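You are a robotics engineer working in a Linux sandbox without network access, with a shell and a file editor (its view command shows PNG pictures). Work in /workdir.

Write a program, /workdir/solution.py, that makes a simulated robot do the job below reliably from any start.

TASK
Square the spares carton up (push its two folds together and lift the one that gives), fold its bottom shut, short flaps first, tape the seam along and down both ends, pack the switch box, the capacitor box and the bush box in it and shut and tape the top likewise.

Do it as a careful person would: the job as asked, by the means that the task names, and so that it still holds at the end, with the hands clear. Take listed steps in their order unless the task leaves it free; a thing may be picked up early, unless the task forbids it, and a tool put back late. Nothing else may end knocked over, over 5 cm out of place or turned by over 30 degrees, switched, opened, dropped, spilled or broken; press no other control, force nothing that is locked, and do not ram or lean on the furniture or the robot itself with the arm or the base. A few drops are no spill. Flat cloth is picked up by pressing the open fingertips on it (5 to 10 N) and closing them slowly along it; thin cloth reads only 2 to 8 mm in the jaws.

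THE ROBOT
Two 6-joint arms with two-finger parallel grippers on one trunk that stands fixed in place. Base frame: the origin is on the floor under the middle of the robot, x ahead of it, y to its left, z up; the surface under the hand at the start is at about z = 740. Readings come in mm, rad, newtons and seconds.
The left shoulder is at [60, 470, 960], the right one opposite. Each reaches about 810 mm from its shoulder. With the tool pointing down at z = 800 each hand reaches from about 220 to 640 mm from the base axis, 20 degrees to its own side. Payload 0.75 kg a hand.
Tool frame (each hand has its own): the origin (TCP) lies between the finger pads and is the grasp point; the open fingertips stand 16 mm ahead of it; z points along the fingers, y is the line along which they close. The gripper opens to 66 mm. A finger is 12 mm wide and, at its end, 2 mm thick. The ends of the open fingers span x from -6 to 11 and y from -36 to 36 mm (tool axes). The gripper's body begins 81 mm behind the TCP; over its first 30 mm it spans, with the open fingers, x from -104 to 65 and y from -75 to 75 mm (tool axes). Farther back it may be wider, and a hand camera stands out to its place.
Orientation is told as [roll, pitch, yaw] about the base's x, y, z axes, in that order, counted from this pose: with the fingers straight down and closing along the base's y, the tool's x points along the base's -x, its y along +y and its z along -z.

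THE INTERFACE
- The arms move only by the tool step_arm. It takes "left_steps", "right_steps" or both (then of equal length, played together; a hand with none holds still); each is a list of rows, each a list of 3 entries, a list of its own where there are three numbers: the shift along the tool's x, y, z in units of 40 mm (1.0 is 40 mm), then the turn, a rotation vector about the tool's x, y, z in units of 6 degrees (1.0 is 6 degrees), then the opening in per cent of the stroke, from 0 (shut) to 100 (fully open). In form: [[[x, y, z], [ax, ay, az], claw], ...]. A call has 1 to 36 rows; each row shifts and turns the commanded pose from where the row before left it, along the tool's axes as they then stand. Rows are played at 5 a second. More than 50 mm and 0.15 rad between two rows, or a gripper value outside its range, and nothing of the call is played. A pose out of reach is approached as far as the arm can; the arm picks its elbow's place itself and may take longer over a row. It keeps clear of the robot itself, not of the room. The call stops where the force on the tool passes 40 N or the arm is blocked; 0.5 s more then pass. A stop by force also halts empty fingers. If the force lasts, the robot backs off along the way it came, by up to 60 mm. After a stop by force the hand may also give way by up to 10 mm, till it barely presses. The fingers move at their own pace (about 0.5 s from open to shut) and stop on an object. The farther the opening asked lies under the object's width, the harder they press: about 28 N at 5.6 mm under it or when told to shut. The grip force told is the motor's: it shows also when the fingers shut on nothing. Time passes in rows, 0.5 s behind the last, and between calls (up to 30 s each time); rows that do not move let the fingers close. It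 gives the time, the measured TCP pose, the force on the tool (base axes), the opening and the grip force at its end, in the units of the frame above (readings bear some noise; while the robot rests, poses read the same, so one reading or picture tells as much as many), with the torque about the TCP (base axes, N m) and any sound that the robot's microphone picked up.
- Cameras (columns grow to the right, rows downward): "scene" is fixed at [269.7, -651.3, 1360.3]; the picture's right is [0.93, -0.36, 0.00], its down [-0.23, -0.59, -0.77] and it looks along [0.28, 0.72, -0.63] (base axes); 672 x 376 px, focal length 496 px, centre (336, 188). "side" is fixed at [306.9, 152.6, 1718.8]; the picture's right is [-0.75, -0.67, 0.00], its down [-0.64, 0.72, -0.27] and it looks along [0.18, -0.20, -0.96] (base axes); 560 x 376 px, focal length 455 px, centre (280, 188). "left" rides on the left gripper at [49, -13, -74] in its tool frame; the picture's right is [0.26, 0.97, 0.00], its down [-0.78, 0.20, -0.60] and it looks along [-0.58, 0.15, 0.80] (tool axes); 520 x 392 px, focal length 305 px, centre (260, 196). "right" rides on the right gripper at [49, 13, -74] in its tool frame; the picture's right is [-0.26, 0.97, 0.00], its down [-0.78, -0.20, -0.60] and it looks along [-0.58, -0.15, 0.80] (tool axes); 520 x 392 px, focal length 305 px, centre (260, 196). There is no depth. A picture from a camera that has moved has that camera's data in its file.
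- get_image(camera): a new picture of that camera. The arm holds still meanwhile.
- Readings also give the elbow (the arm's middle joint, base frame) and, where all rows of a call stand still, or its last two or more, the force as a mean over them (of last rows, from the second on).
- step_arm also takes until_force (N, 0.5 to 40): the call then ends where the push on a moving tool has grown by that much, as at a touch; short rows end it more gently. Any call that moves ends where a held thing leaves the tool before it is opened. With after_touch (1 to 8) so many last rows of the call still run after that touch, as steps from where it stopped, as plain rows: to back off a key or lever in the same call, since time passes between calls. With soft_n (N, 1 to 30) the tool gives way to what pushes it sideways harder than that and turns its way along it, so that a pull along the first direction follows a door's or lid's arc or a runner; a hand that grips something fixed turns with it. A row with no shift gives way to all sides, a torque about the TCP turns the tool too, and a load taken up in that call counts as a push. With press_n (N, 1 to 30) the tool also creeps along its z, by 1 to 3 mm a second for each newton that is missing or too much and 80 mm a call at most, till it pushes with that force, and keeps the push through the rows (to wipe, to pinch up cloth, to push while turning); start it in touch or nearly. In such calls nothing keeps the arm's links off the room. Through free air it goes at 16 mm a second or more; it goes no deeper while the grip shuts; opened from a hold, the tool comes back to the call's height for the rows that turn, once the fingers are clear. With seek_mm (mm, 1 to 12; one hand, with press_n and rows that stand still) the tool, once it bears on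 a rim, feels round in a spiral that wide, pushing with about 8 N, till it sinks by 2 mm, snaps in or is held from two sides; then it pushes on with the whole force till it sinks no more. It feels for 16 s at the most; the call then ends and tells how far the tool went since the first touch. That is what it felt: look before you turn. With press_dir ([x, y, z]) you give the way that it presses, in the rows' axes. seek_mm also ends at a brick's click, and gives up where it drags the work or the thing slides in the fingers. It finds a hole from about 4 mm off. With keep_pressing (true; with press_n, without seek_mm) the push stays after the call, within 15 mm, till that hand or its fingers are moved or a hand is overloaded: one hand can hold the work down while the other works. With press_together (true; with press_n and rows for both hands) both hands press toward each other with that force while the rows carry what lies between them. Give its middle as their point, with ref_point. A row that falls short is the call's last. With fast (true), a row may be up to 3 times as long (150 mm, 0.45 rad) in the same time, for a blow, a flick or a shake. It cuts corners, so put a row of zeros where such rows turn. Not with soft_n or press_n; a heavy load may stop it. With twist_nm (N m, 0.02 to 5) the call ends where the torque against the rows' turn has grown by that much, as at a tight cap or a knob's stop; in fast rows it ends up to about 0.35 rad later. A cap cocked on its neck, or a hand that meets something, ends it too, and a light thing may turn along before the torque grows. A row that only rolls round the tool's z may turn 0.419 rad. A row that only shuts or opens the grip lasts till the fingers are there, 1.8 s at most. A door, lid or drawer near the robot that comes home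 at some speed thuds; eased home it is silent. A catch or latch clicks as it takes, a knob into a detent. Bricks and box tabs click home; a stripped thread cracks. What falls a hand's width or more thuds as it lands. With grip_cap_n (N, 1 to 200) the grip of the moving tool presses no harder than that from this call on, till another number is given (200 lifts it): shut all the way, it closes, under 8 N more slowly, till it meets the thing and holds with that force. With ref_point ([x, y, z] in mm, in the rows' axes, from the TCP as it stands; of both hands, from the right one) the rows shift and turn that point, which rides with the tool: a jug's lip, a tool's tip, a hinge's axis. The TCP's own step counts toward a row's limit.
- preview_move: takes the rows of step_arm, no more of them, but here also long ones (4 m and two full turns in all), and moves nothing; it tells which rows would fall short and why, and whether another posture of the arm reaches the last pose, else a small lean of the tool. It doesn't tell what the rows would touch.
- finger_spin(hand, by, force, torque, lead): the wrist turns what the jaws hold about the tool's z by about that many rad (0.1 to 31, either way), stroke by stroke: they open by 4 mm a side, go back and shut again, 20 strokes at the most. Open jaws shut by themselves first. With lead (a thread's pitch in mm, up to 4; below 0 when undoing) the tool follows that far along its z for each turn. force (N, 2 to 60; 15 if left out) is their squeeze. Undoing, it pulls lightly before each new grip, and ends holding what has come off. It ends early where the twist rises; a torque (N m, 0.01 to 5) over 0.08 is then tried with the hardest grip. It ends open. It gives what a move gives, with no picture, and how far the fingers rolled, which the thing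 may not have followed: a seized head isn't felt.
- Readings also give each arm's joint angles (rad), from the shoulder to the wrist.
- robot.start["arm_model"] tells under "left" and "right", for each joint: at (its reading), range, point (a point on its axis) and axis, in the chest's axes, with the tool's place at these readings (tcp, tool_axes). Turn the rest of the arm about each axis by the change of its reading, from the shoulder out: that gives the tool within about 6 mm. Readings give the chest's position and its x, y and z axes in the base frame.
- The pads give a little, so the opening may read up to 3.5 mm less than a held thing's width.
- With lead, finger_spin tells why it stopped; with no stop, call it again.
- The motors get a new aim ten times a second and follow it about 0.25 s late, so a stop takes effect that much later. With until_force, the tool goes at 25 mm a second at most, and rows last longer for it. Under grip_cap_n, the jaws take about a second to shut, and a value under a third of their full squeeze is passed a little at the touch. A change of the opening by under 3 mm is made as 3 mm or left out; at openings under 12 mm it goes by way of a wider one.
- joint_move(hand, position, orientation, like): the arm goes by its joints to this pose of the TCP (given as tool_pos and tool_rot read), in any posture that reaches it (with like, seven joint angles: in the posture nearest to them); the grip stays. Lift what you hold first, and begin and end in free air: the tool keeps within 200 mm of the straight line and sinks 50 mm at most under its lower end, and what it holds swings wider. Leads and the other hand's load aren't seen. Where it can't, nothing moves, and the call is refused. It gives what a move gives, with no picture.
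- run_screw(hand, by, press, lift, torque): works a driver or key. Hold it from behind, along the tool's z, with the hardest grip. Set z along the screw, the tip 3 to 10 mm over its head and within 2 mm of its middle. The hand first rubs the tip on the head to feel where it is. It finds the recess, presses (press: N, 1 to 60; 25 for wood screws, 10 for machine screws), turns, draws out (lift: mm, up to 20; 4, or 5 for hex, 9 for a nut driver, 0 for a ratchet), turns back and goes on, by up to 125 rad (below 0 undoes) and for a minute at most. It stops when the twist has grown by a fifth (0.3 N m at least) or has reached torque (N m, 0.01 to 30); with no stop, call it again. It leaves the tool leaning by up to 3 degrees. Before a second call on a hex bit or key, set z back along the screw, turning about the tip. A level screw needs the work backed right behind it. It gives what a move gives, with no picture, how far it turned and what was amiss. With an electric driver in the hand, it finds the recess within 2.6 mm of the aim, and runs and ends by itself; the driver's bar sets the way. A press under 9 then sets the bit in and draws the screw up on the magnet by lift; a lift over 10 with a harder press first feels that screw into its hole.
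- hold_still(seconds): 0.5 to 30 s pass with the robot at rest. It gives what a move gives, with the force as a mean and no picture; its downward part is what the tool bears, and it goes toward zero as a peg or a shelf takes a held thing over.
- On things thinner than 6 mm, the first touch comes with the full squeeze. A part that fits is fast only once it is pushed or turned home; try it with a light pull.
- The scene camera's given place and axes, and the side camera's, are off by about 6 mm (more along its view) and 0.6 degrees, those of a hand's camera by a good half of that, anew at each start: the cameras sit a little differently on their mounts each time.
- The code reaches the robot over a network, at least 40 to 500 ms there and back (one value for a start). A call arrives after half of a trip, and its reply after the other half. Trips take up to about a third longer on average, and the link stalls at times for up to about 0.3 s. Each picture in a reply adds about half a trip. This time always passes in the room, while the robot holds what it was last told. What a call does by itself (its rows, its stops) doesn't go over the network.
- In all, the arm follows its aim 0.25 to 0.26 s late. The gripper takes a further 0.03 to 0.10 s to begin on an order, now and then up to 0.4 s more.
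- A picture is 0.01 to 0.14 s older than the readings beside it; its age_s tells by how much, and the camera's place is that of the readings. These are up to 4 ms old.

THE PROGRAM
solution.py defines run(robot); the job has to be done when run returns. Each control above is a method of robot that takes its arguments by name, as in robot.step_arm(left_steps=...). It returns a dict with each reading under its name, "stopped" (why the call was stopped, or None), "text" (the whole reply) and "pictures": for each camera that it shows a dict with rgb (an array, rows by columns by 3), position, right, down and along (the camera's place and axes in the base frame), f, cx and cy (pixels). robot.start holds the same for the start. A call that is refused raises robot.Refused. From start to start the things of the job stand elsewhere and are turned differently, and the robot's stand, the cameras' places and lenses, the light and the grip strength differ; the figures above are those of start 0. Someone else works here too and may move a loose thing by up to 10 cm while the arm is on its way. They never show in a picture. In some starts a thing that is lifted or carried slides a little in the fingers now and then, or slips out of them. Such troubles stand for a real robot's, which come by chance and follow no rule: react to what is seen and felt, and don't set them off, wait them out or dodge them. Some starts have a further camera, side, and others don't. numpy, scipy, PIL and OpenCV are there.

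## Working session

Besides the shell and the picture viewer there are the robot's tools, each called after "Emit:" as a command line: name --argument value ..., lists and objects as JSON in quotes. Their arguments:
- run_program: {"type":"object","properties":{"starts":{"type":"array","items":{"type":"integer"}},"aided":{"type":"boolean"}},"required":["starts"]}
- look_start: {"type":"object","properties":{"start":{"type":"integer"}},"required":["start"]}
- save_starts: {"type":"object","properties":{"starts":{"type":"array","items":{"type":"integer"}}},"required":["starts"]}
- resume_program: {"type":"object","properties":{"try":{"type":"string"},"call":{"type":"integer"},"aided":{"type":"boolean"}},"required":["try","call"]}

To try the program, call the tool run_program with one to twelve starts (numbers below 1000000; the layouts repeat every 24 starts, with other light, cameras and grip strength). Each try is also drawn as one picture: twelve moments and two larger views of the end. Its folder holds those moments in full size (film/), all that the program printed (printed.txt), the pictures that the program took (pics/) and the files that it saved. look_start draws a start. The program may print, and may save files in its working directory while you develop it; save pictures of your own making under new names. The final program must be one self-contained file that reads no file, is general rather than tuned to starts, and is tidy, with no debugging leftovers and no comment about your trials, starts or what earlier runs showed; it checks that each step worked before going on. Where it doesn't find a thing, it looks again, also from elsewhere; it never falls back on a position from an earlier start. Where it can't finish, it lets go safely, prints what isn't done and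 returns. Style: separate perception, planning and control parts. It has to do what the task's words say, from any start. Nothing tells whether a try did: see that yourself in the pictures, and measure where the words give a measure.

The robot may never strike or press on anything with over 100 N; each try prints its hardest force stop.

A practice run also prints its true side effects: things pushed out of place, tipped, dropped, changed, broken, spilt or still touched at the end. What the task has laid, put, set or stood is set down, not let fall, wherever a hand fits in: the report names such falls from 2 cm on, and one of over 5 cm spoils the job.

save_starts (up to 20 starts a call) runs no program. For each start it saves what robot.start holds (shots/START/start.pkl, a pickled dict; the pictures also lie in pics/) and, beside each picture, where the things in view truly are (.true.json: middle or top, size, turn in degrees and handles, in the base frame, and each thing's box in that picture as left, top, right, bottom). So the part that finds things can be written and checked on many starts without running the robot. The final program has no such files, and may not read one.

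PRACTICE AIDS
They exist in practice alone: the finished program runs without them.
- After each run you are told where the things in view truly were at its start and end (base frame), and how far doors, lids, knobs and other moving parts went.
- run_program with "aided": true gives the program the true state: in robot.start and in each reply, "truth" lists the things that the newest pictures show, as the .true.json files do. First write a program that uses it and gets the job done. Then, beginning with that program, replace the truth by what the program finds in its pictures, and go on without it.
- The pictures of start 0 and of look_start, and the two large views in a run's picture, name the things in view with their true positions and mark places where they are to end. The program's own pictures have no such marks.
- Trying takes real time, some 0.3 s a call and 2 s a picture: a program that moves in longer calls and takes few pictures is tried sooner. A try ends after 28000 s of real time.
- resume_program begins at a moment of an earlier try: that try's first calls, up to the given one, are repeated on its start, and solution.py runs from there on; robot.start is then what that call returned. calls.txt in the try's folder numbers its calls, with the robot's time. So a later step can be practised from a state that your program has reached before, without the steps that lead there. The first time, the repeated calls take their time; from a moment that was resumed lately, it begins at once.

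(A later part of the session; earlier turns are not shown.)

Emit:
run_program --starts '[216,217,219,222,225,227,229,237]'

```text
start 216: the program ran to its end; ended at 873 s after 369 calls; force stops 0; side effects: none; picture: runs/088_start216/film.png
truly, at the start (base frame, mm): spares carton middle [401.0, -5.0, 742.0], turned -101.0 degrees; switch box middle [582.0, 282.0, 762.0], turned -78.0 degrees; spares carton inside top [359.0, 3.0, 818.0], turned -101.0 degrees; capacitor box middle [415.0, 256.0, 761.0], turned -85.0 degrees; bush box middle [498.0, 269.0, 759.0], turned -81.0 degrees; spares carton back wall middle [371.0, -152.0, 751.0], turned to 178.0 degrees (shut 90.0, open 0.0); spares carton back bottom flap middle [286.0, -135.0, 751.0], turned to 0.0 degrees (shut 90.0, open 0.0); spares carton front bottom flap middle [316.0, 12.0, 742.0], turned to 0.0 degrees (shut 90.0, open 0.0); spares carton left wall middle [408.0, 29.0, 748.0], turned to 2.0 degrees (shut 90.0, open 0.0); spares carton left bottom flap middle [327.0, 46.0, 748.0], turned to 0.0 degrees (shut 90.0, open 0.0); spares carton right wall middle [364.0, -187.0, 744.0], turned to 2.0 degrees (shut 90.0, open 0.0); spares carton right bottom flap middle [283.0, -170.0, 744.0], turned to -0.0 degrees (shut 90.0, open 0.0); spares carton back top flap middle [456.0, -169.0, 751.0], turned to 0.0 degrees (shut 90.0, open 0.0); spares carton front top flap middle [485.0, -22.0, 742.0], turned to 0.0 degrees (shut 90.0, open 0.0); spares carton left top flap middle [488.0, 13.0, 748.0], turned to 0.0 degrees (shut 90.0, open 0.0); spares carton right top flap middle [445.0, -203.0, 744.0], turned to -0.0 degrees (shut 90.0, open 0.0)
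truly, at the end (base frame, mm): spares carton middle [446.0, -3.0, 790.0], turned -80.0 degrees; switch box middle [339.0, -15.0, 762.0], turned -169.0 degrees; spares carton inside top [371.0, -17.0, 748.0], turned -80.0 degrees; capacitor box middle [329.0, 39.0, 764.0], turned -171.0 degrees; bush box middle [349.0, -76.0, 762.0], turned -170.0 degrees; spares carton right top flap middle [396.0, -159.0, 854.0], turned to -58.3 degrees (shut 90.0, open 0.0); red tape gun middle [457.0, -370.0, 771.0], turned 0.0 degrees; spares carton right wall middle [390.0, -127.0, 790.0], turned to 89.7 degrees (shut 90.0, open 0.0); spares carton back top flap middle [264.0, -36.0, 859.0], turned to -56.5 degrees (shut 90.0, open 0.0); spares tray middle [498.0, 269.0, 746.0], turned -81.0 degrees; spares carton right bottom flap middle [383.0, -90.0, 745.0], turned to 89.7 degrees (shut 90.0, open 0.0); spares carton front top flap middle [477.0, 2.0, 861.0], turned to -53.7 degrees (shut 90.0, open 0.0); spares carton back wall middle [295.0, -30.0, 790.0], turned to 90.3 degrees (shut 90.0, open 0.0); spares carton left top flap middle [346.0, 124.0, 856.0], turned to -55.2 degrees (shut 90.0, open 0.0); spares carton back bottom flap middle [333.0, -24.0, 742.0], turned to 90.0 degrees (shut 90.0, open 0.0)
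truly, parts that move: spares carton back wall turns from 90 (shut) to 0 (open) degrees: 178 at the start, 45 to 178 on the way, 90.3 at the end; spares carton back bottom flap turns from 90 (shut) to 0 (open) degrees: 0 at the start, 0 to 90.3 on the way, 90 at the end; spares carton front bottom flap turns from 90 (shut) to 0 (open) degrees: 0 at the start, 0 to 90.3 on the way, 90 at the end; spares carton left wall turns from 90 (shut) to 0 (open) degrees: 2 at the start, 2 to 135 on the way, 89.7 at the end; spares carton left bottom flap turns from 90 (shut) to 0 (open) degrees: 0 at the start, 0 to 134.7 on the way, 89.7 at the end; spares carton right wall turns from 90 (shut) to 0 (open) degrees: 2 at the start, 2 to 135 on the way, 89.7 at the end; spares carton right bottom flap turns from 90 (shut) to 0 (open) degrees: -0 at the start, -0.3 to 134 on the way, 89.7 at the end; spares carton back top flap turns from 90 (shut) to 0 (open) degrees: 0 at the start, -99.9 to 2.4 on the way, -56.5 at the end
draw the flat carton near
open the carton
square the carton
stand the carton up
fold the short flaps
fold the long flaps
turn the carton for taping
free the tape gun from the cloth
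tape the seam
turn the carton to face the robot
lay the carton over
stand the carton up
spread the long flaps
spread the short flaps
pack the switch box
pack the capacitor box
pack the bush box
  cut short: the bush box is not in the carton
pack the bush box
stopped: the bush box is not to be found. Not done: packing the bush box; shutting and taping the top

start 217: the program ran to its end; ended at 916 s after 425 calls; force stops 0; side effects: none; picture: runs/088_start217/film.png
truly, at the start (base frame, mm): spares carton middle [402.0, 4.0, 742.0], turned -81.0 degrees; switch box middle [524.0, 292.0, 762.0], turned -69.0 degrees; spares carton inside top [360.0, -3.0, 818.0], turned -81.0 degrees; capacitor box middle [361.0, 242.0, 761.0], turned -76.0 degrees; bush box middle [442.0, 267.0, 759.0], turned -73.0 degrees; spares carton back bottom flap middle [340.0, -158.0, 751.0], turned to 0.0 degrees (shut 90.0, open 0.0); spares carton front bottom flap middle [316.0, -10.0, 742.0], turned to 0.0 degrees (shut 90.0, open 0.0); spares carton back wall middle [425.0, -144.0, 751.0], turned to 178.0 degrees (shut 90.0, open 0.0); spares carton left bottom flap middle [315.0, 26.0, 748.0], turned to 0.0 degrees (shut 90.0, open 0.0); spares tray middle [442.0, 267.0, 746.0], turned -73.0 degrees; spares carton left wall middle [396.0, 39.0, 748.0], turned to 2.0 degrees (shut 90.0, open 0.0); spares carton back top flap middle [511.0, -131.0, 751.0], turned to 0.0 degrees (shut 90.0, open 0.0); spares carton front top flap middle [487.0, 17.0, 742.0], turned to 0.0 degrees (shut 90.0, open 0.0); spares carton left top flap middle [478.0, 52.0, 748.0], turned to 0.0 degrees (shut 90.0, open 0.0); red tape gun middle [435.0, -321.0, 769.0],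 turned 13.0 degrees
truly, at the end (base frame, mm): spares carton middle [433.0, -53.0, 790.0], turned -35.0 degrees; red tape gun middle [428.0, -326.0, 769.0], turned 11.0 degrees; spares carton left top flap middle [329.0, -73.0, 834.0], turned to 90.0 degrees (shut 90.0, open 0.0); spares carton left wall middle [297.0, -51.0, 790.0], turned to 89.9 degrees (shut 90.0, open 0.0); spares carton right top flap middle [449.0, -158.0, 834.0], turned to 90.0 degrees (shut 90.0, open 0.0); spares carton right wall middle [480.0, -180.0, 790.0], turned to 89.9 degrees (shut 90.0, open 0.0); spares carton back top flap middle [367.0, -147.0, 838.0], turned to 90.1 degrees (shut 90.0, open 0.0); spares carton back wall middle [345.0, -179.0, 790.0], turned to 90.1 degrees (shut 90.0, open 0.0); spares carton front top flap middle [411.0, -84.0, 838.0], turned to 90.3 degrees (shut 90.0, open 0.0)
truly, parts that move: spares carton back bottom flap turns from 90 (shut) to 0 (open) degrees: 0 at the start, 0 to 90.3 on the way, 90 at the end; spares carton front bottom flap turns from 90 (shut) to 0 (open) degrees: 0 at the start, 0 to 90.3 on the way, 90 at the end; spares carton back wall turns from 90 (shut) to 0 (open) degrees: 178 at the start, 45 to 178 on the way, 90.1 at the end; spares carton left bottom flap turns from 90 (shut) to 0 (open) degrees: 0 at the start, 0 to 135 on the way, 89.7 at the end; spares carton left wall turns from 90 (shut) to 0 (open) degrees: 2 at the start, 2 to 135 on the way, 89.9 at the end; spares carton back top flap turns from 90 (shut) to 0 (open) degrees: 0 at the start, -95 to 90.3 on the way, 90.1 at the end; spares carton front top flap turns from 90 (shut) to 0 (open) degrees: 0 at the start, -96.5 to 90.3 on the way, 90.3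 at the end; spares carton left top flap turns from 90 (shut) to 0 (open) degrees: 0 at the start, -98.9 to 133.5 on the way, 90 at the end
draw the flat carton near
open the carton
square the carton
stand the carton up
fold the short flaps
fold the long flaps
turn the carton for taping
tape the seam
turn the carton to face the robot
lay the carton over
stand the carton up
spread the long flaps
spread the short flaps
pack the switch box
pack the capacitor box
pack the bush box
fold the short flaps
fold the long flaps
turn the carton for taping
tape the seam
done

start 219: the program ran to its end; ended at 973 s after 442 calls; force stops 0; side effects: none; picture: runs/088_start219/film.png
truly, at the start (base frame, mm): spares carton middle [493.0, 34.0, 742.0], turned -85.0 degrees; switch box middle [574.0, 256.0, 762.0], turned -94.0 degrees; spares carton inside top [451.0, 30.0, 818.0], turned -85.0 degrees; capacitor box middle [405.0, 278.0, 761.0], turned -101.0 degrees; bush box middle [490.0, 267.0, 759.0], turned -98.0 degrees; spares carton back bottom flap middle [421.0, -123.0, 751.0], turned to 0.0 degrees (shut 90.0, open 0.0); spares carton front bottom flap middle [407.0, 26.0, 742.0], turned to 0.0 degrees (shut 90.0, open 0.0); spares carton left bottom flap middle [408.0, 62.0, 748.0], turned to 0.0 degrees (shut 90.0, open 0.0); spares carton back wall middle [507.0, -115.0, 751.0], turned to 178.0 degrees (shut 90.0, open 0.0); spares carton left wall middle [490.0, 69.0, 748.0], turned to 2.0 degrees (shut 90.0, open 0.0); spares tray middle [490.0, 267.0, 746.0], turned -98.0 degrees; spares carton back top flap middle [593.0, -108.0, 751.0], turned to 0.0 degrees (shut 90.0, open 0.0); spares carton front top flap middle [579.0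, 42.0, 742.0], turned to 0.0 degrees (shut 90.0, open 0.0); spares carton left top flap middle [572.0, 76.0, 748.0], turned to 0.0 degrees (shut 90.0, open 0.0); red tape gun middle [452.0, -335.0, 769.0], turned 6.0 degrees
truly, at the end (base frame, mm): spares carton middle [432.0, -42.0, 790.0], turned -35.0 degrees; red tape gun middle [438.0, -334.0, 769.0], turned 6.0 degrees; spares carton left top flap middle [328.0, -63.0, 834.0], turned to 90.0 degrees (shut 90.0, open 0.0); spares carton left wall middle [296.0, -41.0, 790.0], turned to 89.9 degrees (shut 90.0, open 0.0); spares carton right top flap middle [449.0, -148.0, 834.0], turned to 90.0 degrees (shut 90.0, open 0.0); spares carton right wall middle [480.0, -170.0, 790.0], turned to 89.9 degrees (shut 90.0, open 0.0); spares carton back top flap middle [366.0, -137.0, 838.0], turned to 90.1 degrees (shut 90.0, open 0.0); spares carton back wall middle [344.0, -168.0, 790.0], turned to 90.1 degrees (shut 90.0, open 0.0); spares carton front top flap middle [410.0, -74.0, 838.0], turned to 90.3 degrees (shut 90.0, open 0.0)
truly, parts that move: spares carton back bottom flap turns from 90 (shut) to 0 (open) degrees: 0 at the start, 0 to 90.3 on the way, 90 at the end; spares carton front bottom flap turns from 90 (shut) to 0 (open) degrees: 0 at the start, 0 to 90.3 on the way, 90 at the end; spares carton left bottom flap turns from 90 (shut) to 0 (open) degrees: 0 at the start, -0.8 to 134.1 on the way, 89.7 at the end; spares carton back wall turns from 90 (shut) to 0 (open) degrees: 178 at the start, 45 to 178 on the way, 90.1 at the end; spares carton left wall turns from 90 (shut) to 0 (open) degrees: 2 at the start, 2 to 135 on the way, 89.9 at the end; spares carton back top flap turns from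 90 (shut) to 0 (open) degrees: 0 at the start, -94.8 to 90.3 on the way, 90.1 at the end; spares carton front top flap turns from 90 (shut) to 0 (open) degrees: 0 at the start, -91.6 to 90.3 on the way, 90.3 at the end; spares carton left top flap turns from 90 (shut) to 0 (open) degrees: 0 at the start, -96.3 to 133.4 on the way, 90 at the end
draw the flat carton near
open the carton
square the carton
stand the carton up
fold the short flaps
fold the long flaps
turn the carton for taping
free the tape gun from the cloth
tape the seam
turn the carton to face the robot
lay the carton over
stand the carton up
spread the long flaps
spread the short flaps
pack the switch box
pack the capacitor box
pack the bush box
fold the short flaps
fold the long flaps
turn the carton for taping
tape the seam
done

start 222: the program ran to its end; ended at 405 s after 192 calls; force stops 1, the hardest at 40 N; side effects: none; picture: runs/088_start222/film.png
truly, at the start (base frame, mm): spares carton middle [471.0, 52.0, 742.0], turned -89.0 degrees; switch box middle [567.0, 272.0, 762.0], turned -79.0 degrees; spares carton inside top [429.0, 51.0, 818.0], turned -89.0 degrees; capacitor box middle [399.0, 249.0, 761.0], turned -86.0 degrees; bush box middle [483.0, 260.0, 759.0], turned -82.0 degrees; spares carton back bottom flap middle [387.0, -99.0, 751.0], turned to 0.0 degrees (shut 90.0, open 0.0); spares tray middle [483.0, 260.0, 746.0], turned -82.0 degrees; spares carton right bottom flap middle [391.0, -135.0, 744.0], turned to -0.0 degrees (shut 90.0, open 0.0); spares carton front bottom flap middle [384.0, 50.0, 742.0], turned to 0.0 degrees (shut 90.0, open 0.0); spares carton back wall middle [473.0, -98.0, 751.0], turned to 178.0 degrees (shut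 90.0, open 0.0); spares carton left bottom flap middle [388.0, 86.0, 748.0], turned to 0.0 degrees (shut 90.0, open 0.0); spares carton right wall middle [473.0, -134.0, 744.0], turned to 2.0 degrees (shut 90.0, open 0.0); spares carton left wall middle [470.0, 87.0, 748.0], turned to 2.0 degrees (shut 90.0, open 0.0); spares carton back top flap middle [559.0, -97.0, 751.0], turned to 0.0 degrees (shut 90.0, open 0.0); spares carton right top flap middle [556.0, -132.0, 744.0], turned to -0.0 degrees (shut 90.0, open 0.0); spares carton front top flap middle [557.0, 53.0, 742.0], turned to 0.0 degrees (shut 90.0, open 0.0)
truly, at the end (base frame, mm): spares carton middle [332.0, -170.0, 864.0], turned -37.0 degrees; switch box middle [567.0, 272.0, 762.0], turned -79.0 degrees; spares carton inside top [378.0, -108.0, 906.0], turned -37.0 degrees; capacitor box middle [399.0, 249.0, 761.0], turned -86.0 degrees; bush box middle [483.0, 260.0, 759.0], turned -82.0 degrees; red tape gun middle [437.0, -306.0, 769.0], turned 11.0 degrees; spares carton front top flap middle [332.0, -169.0, 778.0], turned to 1.2 degrees (shut 90.0, open 0.0); spares carton left bottom flap middle [319.0, -64.0, 910.0], turned to 87.3 degrees (shut 90.0, open 0.0); spares carton front bottom flap middle [350.0, -145.0, 935.0], turned to 52.6 degrees (shut 90.0, open 0.0); spares carton back bottom flap middle [406.0, -71.0, 935.0], turned to 53.1 degrees (shut 90.0, open 0.0); spares carton right top flap middle [468.0, -175.0, 782.0], turned to 0.1 degrees (shut 90.0, open 0.0); spares carton right wall middle [468.0, -175.0, 864.0], turned to 89.7 degrees (shut 90.0, open 0.0); spares carton right bottom flap middle [437.0, -152.0, 910.0], turned to 87.3 degrees (shut 90.0, open 0.0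); spares carton left wall middle [288.0, -41.0, 864.0], turned to 89.7 degrees (shut 90.0, open 0.0); spares carton back wall middle [424.0, -46.0, 864.0], turned to 90.3 degrees (shut 90.0, open 0.0); spares carton back top flap middle [424.0, -47.0, 778.0], turned to 0.4 degrees (shut 90.0, open 0.0)
truly, parts that move: spares carton back bottom flap turns from 90 (shut) to 0 (open) degrees: 0 at the start, 0 to 90.3 on the way, 53.1 at the end; spares carton right bottom flap turns from 90 (shut) to 0 (open) degrees: -0 at the start, -0.2 to 133.9 on the way, 87.3 at the end; spares carton front bottom flap turns from 90 (shut) to 0 (open) degrees: 0 at the start, 0 to 90.3 on the way, 52.6 at the end; spares carton back wall turns from 90 (shut) to 0 (open) degrees: 178 at the start, 45 to 178 on the way, 90.3 at the end; spares carton left bottom flap turns from 90 (shut) to 0 (open) degrees: 0 at the start, -1.4 to 134.1 on the way, 87.3 at the end; spares carton right wall turns from 90 (shut) to 0 (open) degrees: 2 at the start, 2 to 135 on the way, 89.7 at the end; spares carton left wall turns from 90 (shut) to 0 (open) degrees: 2 at the start, 2 to 135 on the way, 89.7 at the end; spares carton back top flap turns from 90 (shut) to 0 (open) degrees: 0 at the start, -0.4 to 2.1 on the way, 0.4 at the end
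draw the flat carton near
open the carton
square the carton
stand the carton up
fold the short flaps
fold the long flaps
turn the carton for taping
tape the seam
  cut short: the tape gun was moved
tape the seam
  cut short: the tape gun has shifted in the hand
stopped: stopped in row 7 (right hand): the force on the tool passed its limit at 40 N (the readings are from after the stop); the commanded pose is now the measured one. Not done: shutting and taping the bottom; packing the switch box; packing the capacitor box; packing the bush box; shutting and taping the top

start 225: the program ran to its end; ended at 905 s after 423 calls; force stops 0; side effects: none; picture: runs/088_start225/film.png
truly, at the start (base frame, mm): spares carton middle [405.0, 38.0, 742.0], turned -68.0 degrees; switch box middle [543.0, 273.0, 762.0], turned -97.0 degrees; spares carton inside top [366.0, 22.0, 818.0], turned -68.0 degrees; capacitor box middle [376.0, 304.0, 761.0], turned -104.0 degrees; bush box middle [459.0, 289.0, 759.0], turned -100.0 degrees; spares tray middle [459.0, 289.0, 746.0], turned -100.0 degrees; spares carton left wall middle [392.0, 71.0, 748.0], turned to 2.0 degrees (shut 90.0, open 0.0); spares carton left top flap middle [468.0, 102.0, 748.0], turned to 0.0 degrees (shut 90.0, open 0.0); spares carton left bottom flap middle [316.0, 39.0, 748.0], turned to 0.0 degrees (shut 90.0, open 0.0); spares carton front bottom flap middle [325.0, 5.0, 742.0], turned to 0.0 degrees (shut 90.0, open 0.0); spares carton front top flap middle [485.0, 71.0, 742.0], turned to 0.0 degrees (shut 90.0, open 0.0); spares carton back bottom flap middle [382.0, -133.0, 751.0], turned to 0.0 degrees (shut 90.0, open 0.0); spares carton back wall middle [462.0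, -101.0, 751.0], turned to 178.0 degrees (shut 90.0, open 0.0); spares carton back top flap middle [542.0, -68.0, 751.0], turned to 0.0 degrees (shut 90.0, open 0.0)
truly, at the end (base frame, mm): spares carton middle [427.0, -38.0, 790.0], turned -34.0 degrees; red tape gun middle [447.0, -347.0, 769.0], turned -5.0 degrees; spares carton left top flap middle [323.0, -61.0, 834.0], turned to 90.0 degrees (shut 90.0, open 0.0); spares carton left wall middle [291.0, -40.0, 790.0], turned to 90.0 degrees (shut 90.0, open 0.0); spares carton right top flap middle [446.0, -143.0, 834.0], turned to 90.0 degrees (shut 90.0, open 0.0); spares carton right wall middle [477.0, -164.0, 790.0], turned to 90.0 degrees (shut 90.0, open 0.0); spares carton back top flap middle [363.0, -134.0, 838.0], turned to 90.0 degrees (shut 90.0, open 0.0); spares carton back wall middle [342.0, -166.0, 790.0], turned to 90.0 degrees (shut 90.0, open 0.0); spares carton front top flap middle [406.0, -70.0, 838.0], turned to 90.3 degrees (shut 90.0, open 0.0)
truly, parts that move: spares carton left wall turns from 90 (shut) to 0 (open) degrees: 2 at the start, 2 to 135 on the way, 90 at the end; spares carton left top flap turns from 90 (shut) to 0 (open) degrees: 0 at the start, -95.9 to 133.4 on the way, 90 at the end; spares carton left bottom flap turns from 90 (shut) to 0 (open) degrees: 0 at the start, -0.2 to 134.8 on the way, 89.7 at the end; spares carton front bottom flap turns from 90 (shut) to 0 (open) degrees: 0 at the start, -0.8 to 90.3 on the way, 90 at the end; spares carton front top flap turns from 90 (shut) to 0 (open) degrees: 0 at the start, -94.5 to 90.3 on the way, 90.3 at the end; spares carton back bottom flap turns from 90 (shut) to 0 (open) degrees: 0 at the start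, -1.2 to 90.3 on the way, 90 at the end; spares carton back wall turns from 90 (shut) to 0 (open) degrees: 178 at the start, 45 to 178 on the way, 90 at the end; spares carton back top flap turns from 90 (shut) to 0 (open) degrees: 0 at the start, -96.9 to 90.3 on the way, 90 at the end
draw the flat carton near
open the carton
square the carton
stand the carton up
fold the short flaps
fold the long flaps
turn the carton for taping
tape the seam
turn the carton to face the robot
lay the carton over
stand the carton up
spread the long flaps
spread the short flaps
pack the switch box
pack the capacitor box
pack the bush box
fold the short flaps
fold the long flaps
turn the carton for taping
tape the seam
done

start 227: the program ran to its end; ended at 1005 s after 445 calls; force stops 0; side effects: none; picture: runs/088_start227/film.png
truly, at the start (base frame, mm): spares carton middle [437.0, -16.0, 742.0], turned -78.0 degrees; switch box middle [514.0, 233.0, 762.0], turned -84.0 degrees; spares carton inside top [395.0, -24.0, 818.0], turned -78.0 degrees; capacitor box middle [344.0, 226.0, 761.0], turned -91.0 degrees; bush box middle [429.0, 230.0, 759.0], turned -88.0 degrees; spares tray middle [429.0, 230.0, 746.0], turned -88.0 degrees; spares carton front bottom flap middle [352.0, -33.0, 742.0], turned to 0.0 degrees (shut 90.0, open 0.0); spares carton left bottom flap middle [349.0, 2.0, 748.0], turned to 0.0 degrees (shut 90.0, open 0.0); spares carton back bottom flap middle [383.0, -180.0, 751.0], turned to 0.0 degrees (shut 90.0, open 0.0); spares carton left wall middle [429.0, 19.0, 748.0], turned to 2.0 degrees (shut 90.0, open 0.0); spares carton back wall middle [467.0, -163.0, 751.0], turned to 178.0 degrees (shut 90.0, open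 0.0); spares carton left top flap middle [510.0, 35.0, 748.0], turned to 0.0 degrees (shut 90.0, open 0.0); spares carton front top flap middle [521.0, 2.0, 742.0], turned to 0.0 degrees (shut 90.0, open 0.0); spares carton back top flap middle [552.0, -145.0, 751.0], turned to 0.0 degrees (shut 90.0, open 0.0); red tape gun middle [459.0, -328.0, 769.0], turned -12.0 degrees; leaflet middle [762.0, 36.0, 873.0], turned -87.0 degrees
truly, at the end (base frame, mm): spares carton middle [434.0, -48.0, 790.0], turned -35.0 degrees; red tape gun middle [448.0, -323.0, 769.0], turned -11.0 degrees; spares carton left top flap middle [330.0, -69.0, 834.0], turned to 90.0 degrees (shut 90.0, open 0.0); spares carton left wall middle [298.0, -47.0, 790.0], turned to 90.0 degrees (shut 90.0, open 0.0); spares carton right top flap middle [451.0, -153.0, 834.0], turned to 90.0 degrees (shut 90.0, open 0.0); spares carton right wall middle [482.0, -175.0, 790.0], turned to 90.0 degrees (shut 90.0, open 0.0); spares carton back top flap middle [368.0, -143.0, 838.0], turned to 90.0 degrees (shut 90.0, open 0.0); spares carton back wall middle [346.0, -174.0, 790.0], turned to 90.0 degrees (shut 90.0, open 0.0); spares carton front top flap middle [412.0, -79.0, 838.0], turned to 90.3 degrees (shut 90.0, open 0.0); spares tray middle [430.0, 229.0, 746.0], turned -88.0 degrees
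truly, parts that move: spares carton front bottom flap turns from 90 (shut) to 0 (open) degrees: 0 at the start, 0 to 90.3 on the way, 90 at the end; spares carton left bottom flap turns from 90 (shut) to 0 (open) degrees: 0 at the start, -0.8 to 134 on the way, 89.7 at the end; spares carton back bottom flap turns from 90 (shut) to 0 (open) degrees: 0 at the start, 0 to 90.3 on the way, 90 at the end; spares carton left wall turns from 90 (shut) to 0 (open) degrees: 2 at the start, 2 to 135 on the way, 90 at the end; spares carton back wall turns from 90 (shut) to 0 (open) degrees: 178 at the start, 45 to 178 on the way, 90 at the end; spares carton left top flap turns from 90 (shut) to 0 (open) degrees: 0 at the start, -100.1 to 133.3 on the way, 90 at the end; spares carton front top flap turns from 90 (shut) to 0 (open) degrees: 0 at the start, -97.5 to 90.3 on the way, 90.3 at the end; spares carton back top flap turns from 90 (shut) to 0 (open) degrees: 0 at the start, -95.7 to 90.3 on the way, 90 at the end
draw the flat carton near
open the carton
square the carton
stand the carton up
fold the short flaps
fold the long flaps
turn the carton for taping
tape the seam
turn the carton to face the robot
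lay the carton over
stand the carton up
spread the long flaps
spread the short flaps
pack the switch box
  cut short: a finger has landed on a box
pack the switch box
  cut short: the switch box was moved
pack the switch box
pack the capacitor box
pack the bush box
fold the short flaps
fold the long flaps
turn the carton for taping
tape the seam
done

start 229: the program ran to its end; ended at 980 s after 426 calls; force stops 0; side effects: none; picture: runs/088_start229/film.png
truly, at the start (base frame, mm): spares carton middle [477.0, 3.0, 742.0], turned -87.0 degrees; switch box middle [538.0, 262.0, 762.0], turned -97.0 degrees; spares carton inside top [435.0, 1.0, 818.0], turned -87.0 degrees; capacitor box middle [370.0, 292.0, 761.0], turned -103.0 degrees; bush box middle [454.0, 277.0, 759.0], turned -100.0 degrees; spares tray middle [454.0, 277.0, 746.0], turned -100.0 degrees; spares carton back bottom flap middle [399.0, -152.0, 751.0], turned to 0.0 degrees (shut 90.0, open 0.0); spares carton front bottom flap middle [391.0, -2.0, 742.0], turned to 0.0 degrees (shut 90.0, open 0.0); spares carton left bottom flap middle [393.0, 33.0, 748.0], turned to 0.0 degrees (shut 90.0, open 0.0); spares carton right bottom flap middle [405.0, -186.0, 744.0], turned to -0.0 degrees (shut 90.0, open 0.0); spares carton back wall middle [485.0, -147.0, 751.0], turned to 178.0 degrees (shut 90.0, open 0.0); spares carton left wall middle [475.0, 38.0, 748.0], turned to 2.0 degrees (shut 90.0, open 0.0); spares carton right wall middle [487.0, -182.0, 744.0], turned to 2.0 degrees (shut 90.0, open 0.0); spares carton back top flap middle [571.0, -142.0, 751.0], turned to 0.0 degrees (shut 90.0, open 0.0); spares carton left top flap middle [558.0, 42.0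, 748.0], turned to 0.0 degrees (shut 90.0, open 0.0); spares carton front top flap middle [563.0, 7.0, 742.0], turned to 0.0 degrees (shut 90.0, open 0.0)
truly, at the end (base frame, mm): spares carton middle [433.0, -41.0, 790.0], turned -34.0 degrees; red tape gun middle [430.0, -368.0, 769.0], turned 2.0 degrees; spares carton left top flap middle [329.0, -64.0, 834.0], turned to 90.0 degrees (shut 90.0, open 0.0); spares carton left wall middle [298.0, -42.0, 790.0], turned to 89.9 degrees (shut 90.0, open 0.0); spares carton right top flap middle [451.0, -146.0, 834.0], turned to 90.0 degrees (shut 90.0, open 0.0); spares carton right wall middle [483.0, -168.0, 790.0], turned to 89.9 degrees (shut 90.0, open 0.0); spares carton back top flap middle [369.0, -137.0, 838.0], turned to 90.0 degrees (shut 90.0, open 0.0); spares carton back wall middle [347.0, -169.0, 790.0], turned to 90.1 degrees (shut 90.0, open 0.0); spares carton front top flap middle [412.0, -73.0, 838.0], turned to 90.3 degrees (shut 90.0, open 0.0)
truly, parts that move: spares carton back bottom flap turns from 90 (shut) to 0 (open) degrees: 0 at the start, -0.2 to 90.3 on the way, 90 at the end; spares carton front bottom flap turns from 90 (shut) to 0 (open) degrees: 0 at the start, -0.2 to 90.3 on the way, 90 at the end; spares carton left bottom flap turns from 90 (shut) to 0 (open) degrees: 0 at the start, -0.8 to 134.6 on the way, 89.7 at the end; spares carton right bottom flap turns from 90 (shut) to 0 (open) degrees: -0 at the start, -0.7 to 134.1 on the way, 89.7 at the end; spares carton back wall turns from 90 (shut) to 0 (open) degrees: 178 at the start, 45 to 178 on the way, 90.1 at the end; spares carton left wall turns from 90 (shut) to 0 (open) degrees: 2 at the start, 2 to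 135 on the way, 89.9 at the end; spares carton right wall turns from 90 (shut) to 0 (open) degrees: 2 at the start, 2 to 135 on the way, 89.9 at the end; spares carton back top flap turns from 90 (shut) to 0 (open) degrees: 0 at the start, -100.6 to 90.3 on the way, 90 at the end
draw the flat carton near
open the carton
square the carton
stand the carton up
fold the short flaps
fold the long flaps
turn the carton for taping
tape the seam
turn the carton to face the robot
lay the carton over
stand the carton up
spread the long flaps
spread the short flaps
pack the switch box
pack the capacitor box
pack the bush box
fold the short flaps
fold the long flaps
turn the carton for taping
tape the seam
done

start 237: the program ran to its end; ended at 1019 s after 490 calls; force stops 0; side effects: work shorts was pushed out of place; picture: runs/088_start237/film.png
truly, at the start (base frame, mm): spares carton middle [452.0, 30.0, 742.0], turned -90.0 degrees; switch box middle [537.0, 285.0, 762.0], turned -87.0 degrees; spares carton inside top [410.0, 30.0, 818.0], turned -90.0 degrees; capacitor box middle [367.0, 285.0, 761.0], turned -93.0 degrees; bush box middle [452.0, 285.0, 759.0], turned -90.0 degrees; spares tray middle [452.0, 285.0, 746.0], turned -90.0 degrees; spares carton front bottom flap middle [366.0, 30.0, 742.0], turned to 0.0 degrees (shut 90.0, open 0.0); spares carton left bottom flap middle [370.0, 65.0, 748.0], turned to 0.0 degrees (shut 90.0, open 0.0); spares carton back bottom flap middle [366.0, -120.0, 751.0], turned to 0.0 degrees (shut 90.0, open 0.0); spares carton right bottom flap middle [370.0, -155.0, 744.0], turned to -0.0 degrees (shut 90.0, open 0.0); spares carton left wall middle [452.0, 65.0, 748.0], turned to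 2.0 degrees (shut 90.0, open 0.0); spares carton back wall middle [452.0, -120.0, 751.0], turned to 178.0 degrees (shut 90.0, open 0.0); spares carton right wall middle [453.0, -155.0, 744.0], turned to 2.0 degrees (shut 90.0, open 0.0); spares carton left top flap middle [535.0, 65.0, 748.0], turned to 0.0 degrees (shut 90.0, open 0.0); spares carton front top flap middle [539.0, 30.0, 742.0], turned to 0.0 degrees (shut 90.0, open 0.0); spares carton back top flap middle [539.0, -120.0, 751.0], turned to 0.0 degrees (shut 90.0, open 0.0)
truly, at the end (base frame, mm): spares carton middle [428.0, -41.0, 790.0], turned -34.0 degrees; red tape gun middle [463.0, -374.0, 771.0], turned 1.0 degrees; spares carton left top flap middle [324.0, -63.0, 834.0], turned to 90.0 degrees (shut 90.0, open 0.0); spares carton left wall middle [292.0, -42.0, 790.0], turned to 89.9 degrees (shut 90.0, open 0.0); spares carton right top flap middle [446.0, -146.0, 834.0], turned to 90.0 degrees (shut 90.0, open 0.0); spares carton right wall middle [477.0, -168.0, 790.0], turned to 89.9 degrees (shut 90.0, open 0.0); spares carton back top flap middle [363.0, -137.0, 838.0], turned to 89.9 degrees (shut 90.0, open 0.0); spares carton back wall middle [342.0, -168.0, 790.0], turned to 90.1 degrees (shut 90.0, open 0.0); spares carton front top flap middle [406.0, -73.0, 838.0], turned to 90.3 degrees (shut 90.0, open 0.0); blue work shorts middle [792.0, -481.0, 744.0], its own corners (two of the hem, then the upper outer ends) [[557.0, -308.0, 741.0], [549.0, -315.0, 747.0], [1028.0, -419.0, 751.0], [1033.0, -419.0, 744.0]], the middle of its top edge [1035.0, -617.0, 745.0], 52% lying open; leaflet middle [742.0, -45.0, 873.0], turned -90.0 degrees
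truly, parts that move: spares carton front bottom flap turns from 90 (shut) to 0 (open) degrees: 0 at the start, -0.5 to 90.3 on the way, 90 at the end; spares carton left bottom flap turns from 90 (shut) to 0 (open) degrees: 0 at the start, -0.8 to 134.9 on the way, 89.7 at the end; spares carton back bottom flap turns from 90 (shut) to 0 (open) degrees: 0 at the start, -0.8 to 90.3 on the way, 90 at the end; spares carton right bottom flap turns from 90 (shut) to 0 (open) degrees: -0 at the start, -0.2 to 134.1 on the way, 89.7 at the end; spares carton left wall turns from 90 (shut) to 0 (open) degrees: 2 at the start, 2 to 135 on the way, 89.9 at the end; spares carton back wall turns from 90 (shut) to 0 (open) degrees: 178 at the start, 45 to 178 on the way, 90.1 at the end; spares carton right wall turns from 90 (shut) to 0 (open) degrees: 2 at the start, 2 to 135.1 on the way, 89.9 at the end; spares carton left top flap turns from 90 (shut) to 0 (open) degrees: 0 at the start, -95.8 to 133.4 on the way, 90 at the end
draw the flat carton near
open the carton
square the carton
stand the carton up
fold the short flaps
fold the long flaps
turn the carton for taping
free the tape gun from the cloth
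free the tape gun from the cloth
free the tape gun from the cloth
bring the tape gun into reach
tape the seam
turn the carton to face the robot
lay the carton over
stand the carton up
spread the long flaps
spread the short flaps
pack the switch box
pack the capacitor box
pack the bush box
fold the short flaps
fold the long flaps
turn the carton for taping
tape the seam
done
```

```bash
cd /workdir; cat runs/088_start216/printed.txt; echo ----; cat runs/088_start222/printed.txt; echo ----; cat runs/088_start237/printed.txt; ls runs/088_start216/pics | wc -l
```

```text
draw the flat carton near
open the carton
square the carton
stand the carton up
fold the short flaps
fold the long flaps
turn the carton for taping
free the tape gun from the cloth
tape the seam
turn the carton to face the robot
lay the carton over
stand the carton up
spread the long flaps
spread the short flaps
pack the switch box
pack the capacitor box
pack the bush box
  cut short: the bush box is not in the carton
pack the bush box
stopped: the bush box is not to be found. Not done: packing the bush box; shutting and taping the top
----
draw the flat carton near
open the carton
square the carton
stand the carton up
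fold the short flaps
fold the long flaps
turn the carton for taping
tape the seam
  cut short: the tape gun was moved
tape the seam
  cut short: the tape gun has shifted in the hand
stopped: stopped in row 7 (right hand): the force on the tool passed its limit at 40 N (the readings are from after the stop); the commanded pose is now the measured one. Not done: shutting and taping the bottom; packing the switch box; packing the capacitor box; packing the bush box; shutting and taping the top
----
draw the flat carton near
open the carton
square the carton
stand the carton up
fold the short flaps
fold the long flaps
turn the carton for taping
free the tape gun from the cloth
free the tape gun from the cloth
free the tape gun from the cloth
bring the tape gun into reach
tape the seam
turn the carton to face the robot
lay the carton over
stand the carton up
spread the long flaps
spread the short flaps
pack the switch box
pack the capacitor box
pack the bush box
fold the short flaps
fold the long flaps
turn the carton for taping
tape the seam
done
374
```

```bash
cd /workdir; cat src/p7b_scene.py
```

```text
class Scene:
    """What is known of the things on the table, and the looks that keep it known."""

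    ROOM = [block_between((245, -900, 700), (1000, 900, TABLE)), block_between((-400, -900, 700), (160, 900, 835)),
            block_between((615, -250, 700), (1000, 200, 1005))]
    SEARCH_PLACES = (vec(450, 270, TABLE), vec(400, 120, TABLE), vec(480, 400, TABLE))

    def __init__(self, control, eyes):
        self.control, self.eyes = control, eyes
        self.flat = self.carton = self.gun = self.gun_place = self.held = self.tray = self.snag = None
        self.outcomes, self.boxes, self.packed, self.taped = [], {}, [], False

    def obstacles(self):
        things = filter(None, (*self.boxes.values(), self.tray, not self.held and self.gun))
        return self.ROOM + [thing.block() for thing in things] + (self.carton.blocks() if self.carton else [])

    def clearance(self, goals):
        """The least gap between the hands at these goals and the things beside the carton."""
        gun, gaps = (self.gun.at(np.array([centre for centre, _ in Gun.BALLS])), vec(*[r for _, r in Gun.BALLS])), []
        for name, goal in goals.items():
            hand = self.control.hands[name]
            centres, radii = hand.balls(hand.arm.postures(goal.p, goal.R)[0], goal.gap)
            gaps += [(distance_to(thing.block(), centres) - radii).min() for thing in (self.tray, *self.boxes.values())]
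            gaps.append(apart(centres, radii, *gun))
        return min(gaps)

    def survey(self):
        middle, sides = self.eyes.survey()
        self.flat = FlatCarton.find(middle)
        if self.flat.likeness < 0.68:
            self.look()
        self.find_gun(sides)
        self.gun_place = self.gun.handy(back=18)
        for kind in BOXES:
            self.boxes[kind] = self.search("the " + kind.name, partial(Box.find, kind), "left", sides,
                                           vec(450, 250, TABLE + 4), 300)
        self.tray = Box.tray_under(self.boxes.values())

    def find_gun(self, views):
        find = partial(Gun.find, known=[self.gun] if self.gun else [])
        self.gun = self.search("the tape gun", find, "right", views, vec(450, -350, TABLE), 300)
        self.snag = self.gun.depth_in_cloth(views)

    def look_for_gun(self):
        self.find_gun(self.eyes.look_down({"right": vec(*self.gun.at(Gun.ROLL)[:2], TABLE)}))

    def search(self, name, find, hand, views, around, reach):
        """Finds a thing in these views, or else looks for it from other places."""
        thing, side = find(views, around, reach), self.control.hands[hand].side
        inside = [self.carton.floor] if self.carton else []
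        for place in (around, *inside, *(place * (1, side, 1) for place in self.SEARCH_PLACES)):
            if thing.likeness < 0.14:
                thing = find(self.eyes.look_down({hand: place}), place, 300)
        if thing.likeness < 0.14:
            raise Trouble(name + " is not to be found")
        return thing

    def expect(self, *cartons):
        """The carton is about to become one of these, unless it stays as it is."""
        self.outcomes = [*cartons, self.carton] if self.carton else list(cartons)

    def done(self):
        self.carton = self.outcomes[0]

    def look(self):
        """Finds the carton afresh, and sees whether a shut end is taped all along."""
        guesses = self.outcomes or ([self.carton] if self.carton else [])
        target = guesses[0].centre if guesses else self.flat.middle
        toward = guesses[0].u if guesses and guesses[0].sealed else np.zeros(3)
        for choice in (0, 3, 7):
            views = self.eyes.look_at(target, choice, toward)
            carton = guesses and Carton.find(views, guesses)
            if self.flat and (flat := FlatCarton.find(views)).likeness > 0.68:
                if not carton or merit(flat.as_carton(), views) > merit(carton, views):
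                    self.flat, self.carton, self.outcomes = flat, None, []
                    return
            if carton and carton.likeness > 0.14:
                self.flat, self.carton, self.outcomes = None, carton, []
                if carton.shear < 22:
                    self.flat, self.carton = FlatCarton(*carton.centre[:2], carton.yaw, 0), None
                self.taped = carton.sealed and (self.taped or not carton.bare_spots(views))
                return
        raise Trouble("the carton is not to be seen as it should be")

    def confirm_flat(self):
        seen = FlatCarton.find(self.eyes.views())
        if min(seen.likeness, self.flat.likeness) > 0.6 and seen.offset(self.flat.middle, self.flat.yaw) > 9:
            raise Mishap("the carton was moved")

    def confirm_carton(self):
        views, carton = self.eyes.views(), self.carton
        if likeness(carton, views) < 0.18:
            seen = Carton.find(views, [carton], flaps=False)
            if seen.offset(carton.x, carton.y, carton.yaw) > 9 and merit(seen, views) > merit(carton, views) + 12:
                raise Mishap("the carton was moved")

    def confirm_gun(self):
        before, place = self.gun, self.control.right.p
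        self.gun = self.search("the tape gun", partial(Gun.find, known=[before]), "right", self.eyes.views(["right"]),
                               before.at(Gun.ROLL), 140)
        if self.gun.offset(before) + np.linalg.norm(self.control.right.p - place) > 24:
            raise Mishap("the tape gun was moved")

    def confirm_box(self, kind):
        before, place = self.boxes[kind], self.control.left.p
        self.boxes[kind] = box = self.search("the " + kind.name, partial(Box.find, kind), "left",
                                             [self.eyes.view("left")], before.top - kind.size[2] * Z, 120)
        if self.carton.holds(box):
            self.packed.append(self.boxes.pop(kind))
            raise Mishap(f"the {kind.name} is in the carton already")
        if np.linalg.norm(box.top - before.top) + np.linalg.norm(self.control.left.p - place) > 12:
            raise Mishap(f"the {kind.name} was moved")

    def confirm_packed(self, kind):
        box = Box.find(kind, self.eyes.views(["left"]), self.carton.floor, 110)
        if box.likeness < 0.1 or not self.carton.holds(box):
            raise Mishap(f"the {kind.name} is not in the carton")
        del self.boxes[kind]
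        self.packed.append(box)

    def hold(self, held):
        self.held, self.control.right.load = held, held.load() if held else Load()

    def measure_grip(self):
        """Sees how the gun sits in the hand."""
        hand = self.control.right
        gun = self.held.moved(hand.p, hand.R).pried(np.zeros(3))
        gun = gun.fitted(self.eyes.views(), (8, 3, 6, 4, 6, 5), (10, 7, 5, 3, 2, 1.5))
        if gun.likeness < 0.14:
            raise Mishap("the tape gun has shifted in the hand")
        self.hold(gun.pried(np.zeros(3), -1).within(hand.p, hand.R))
```

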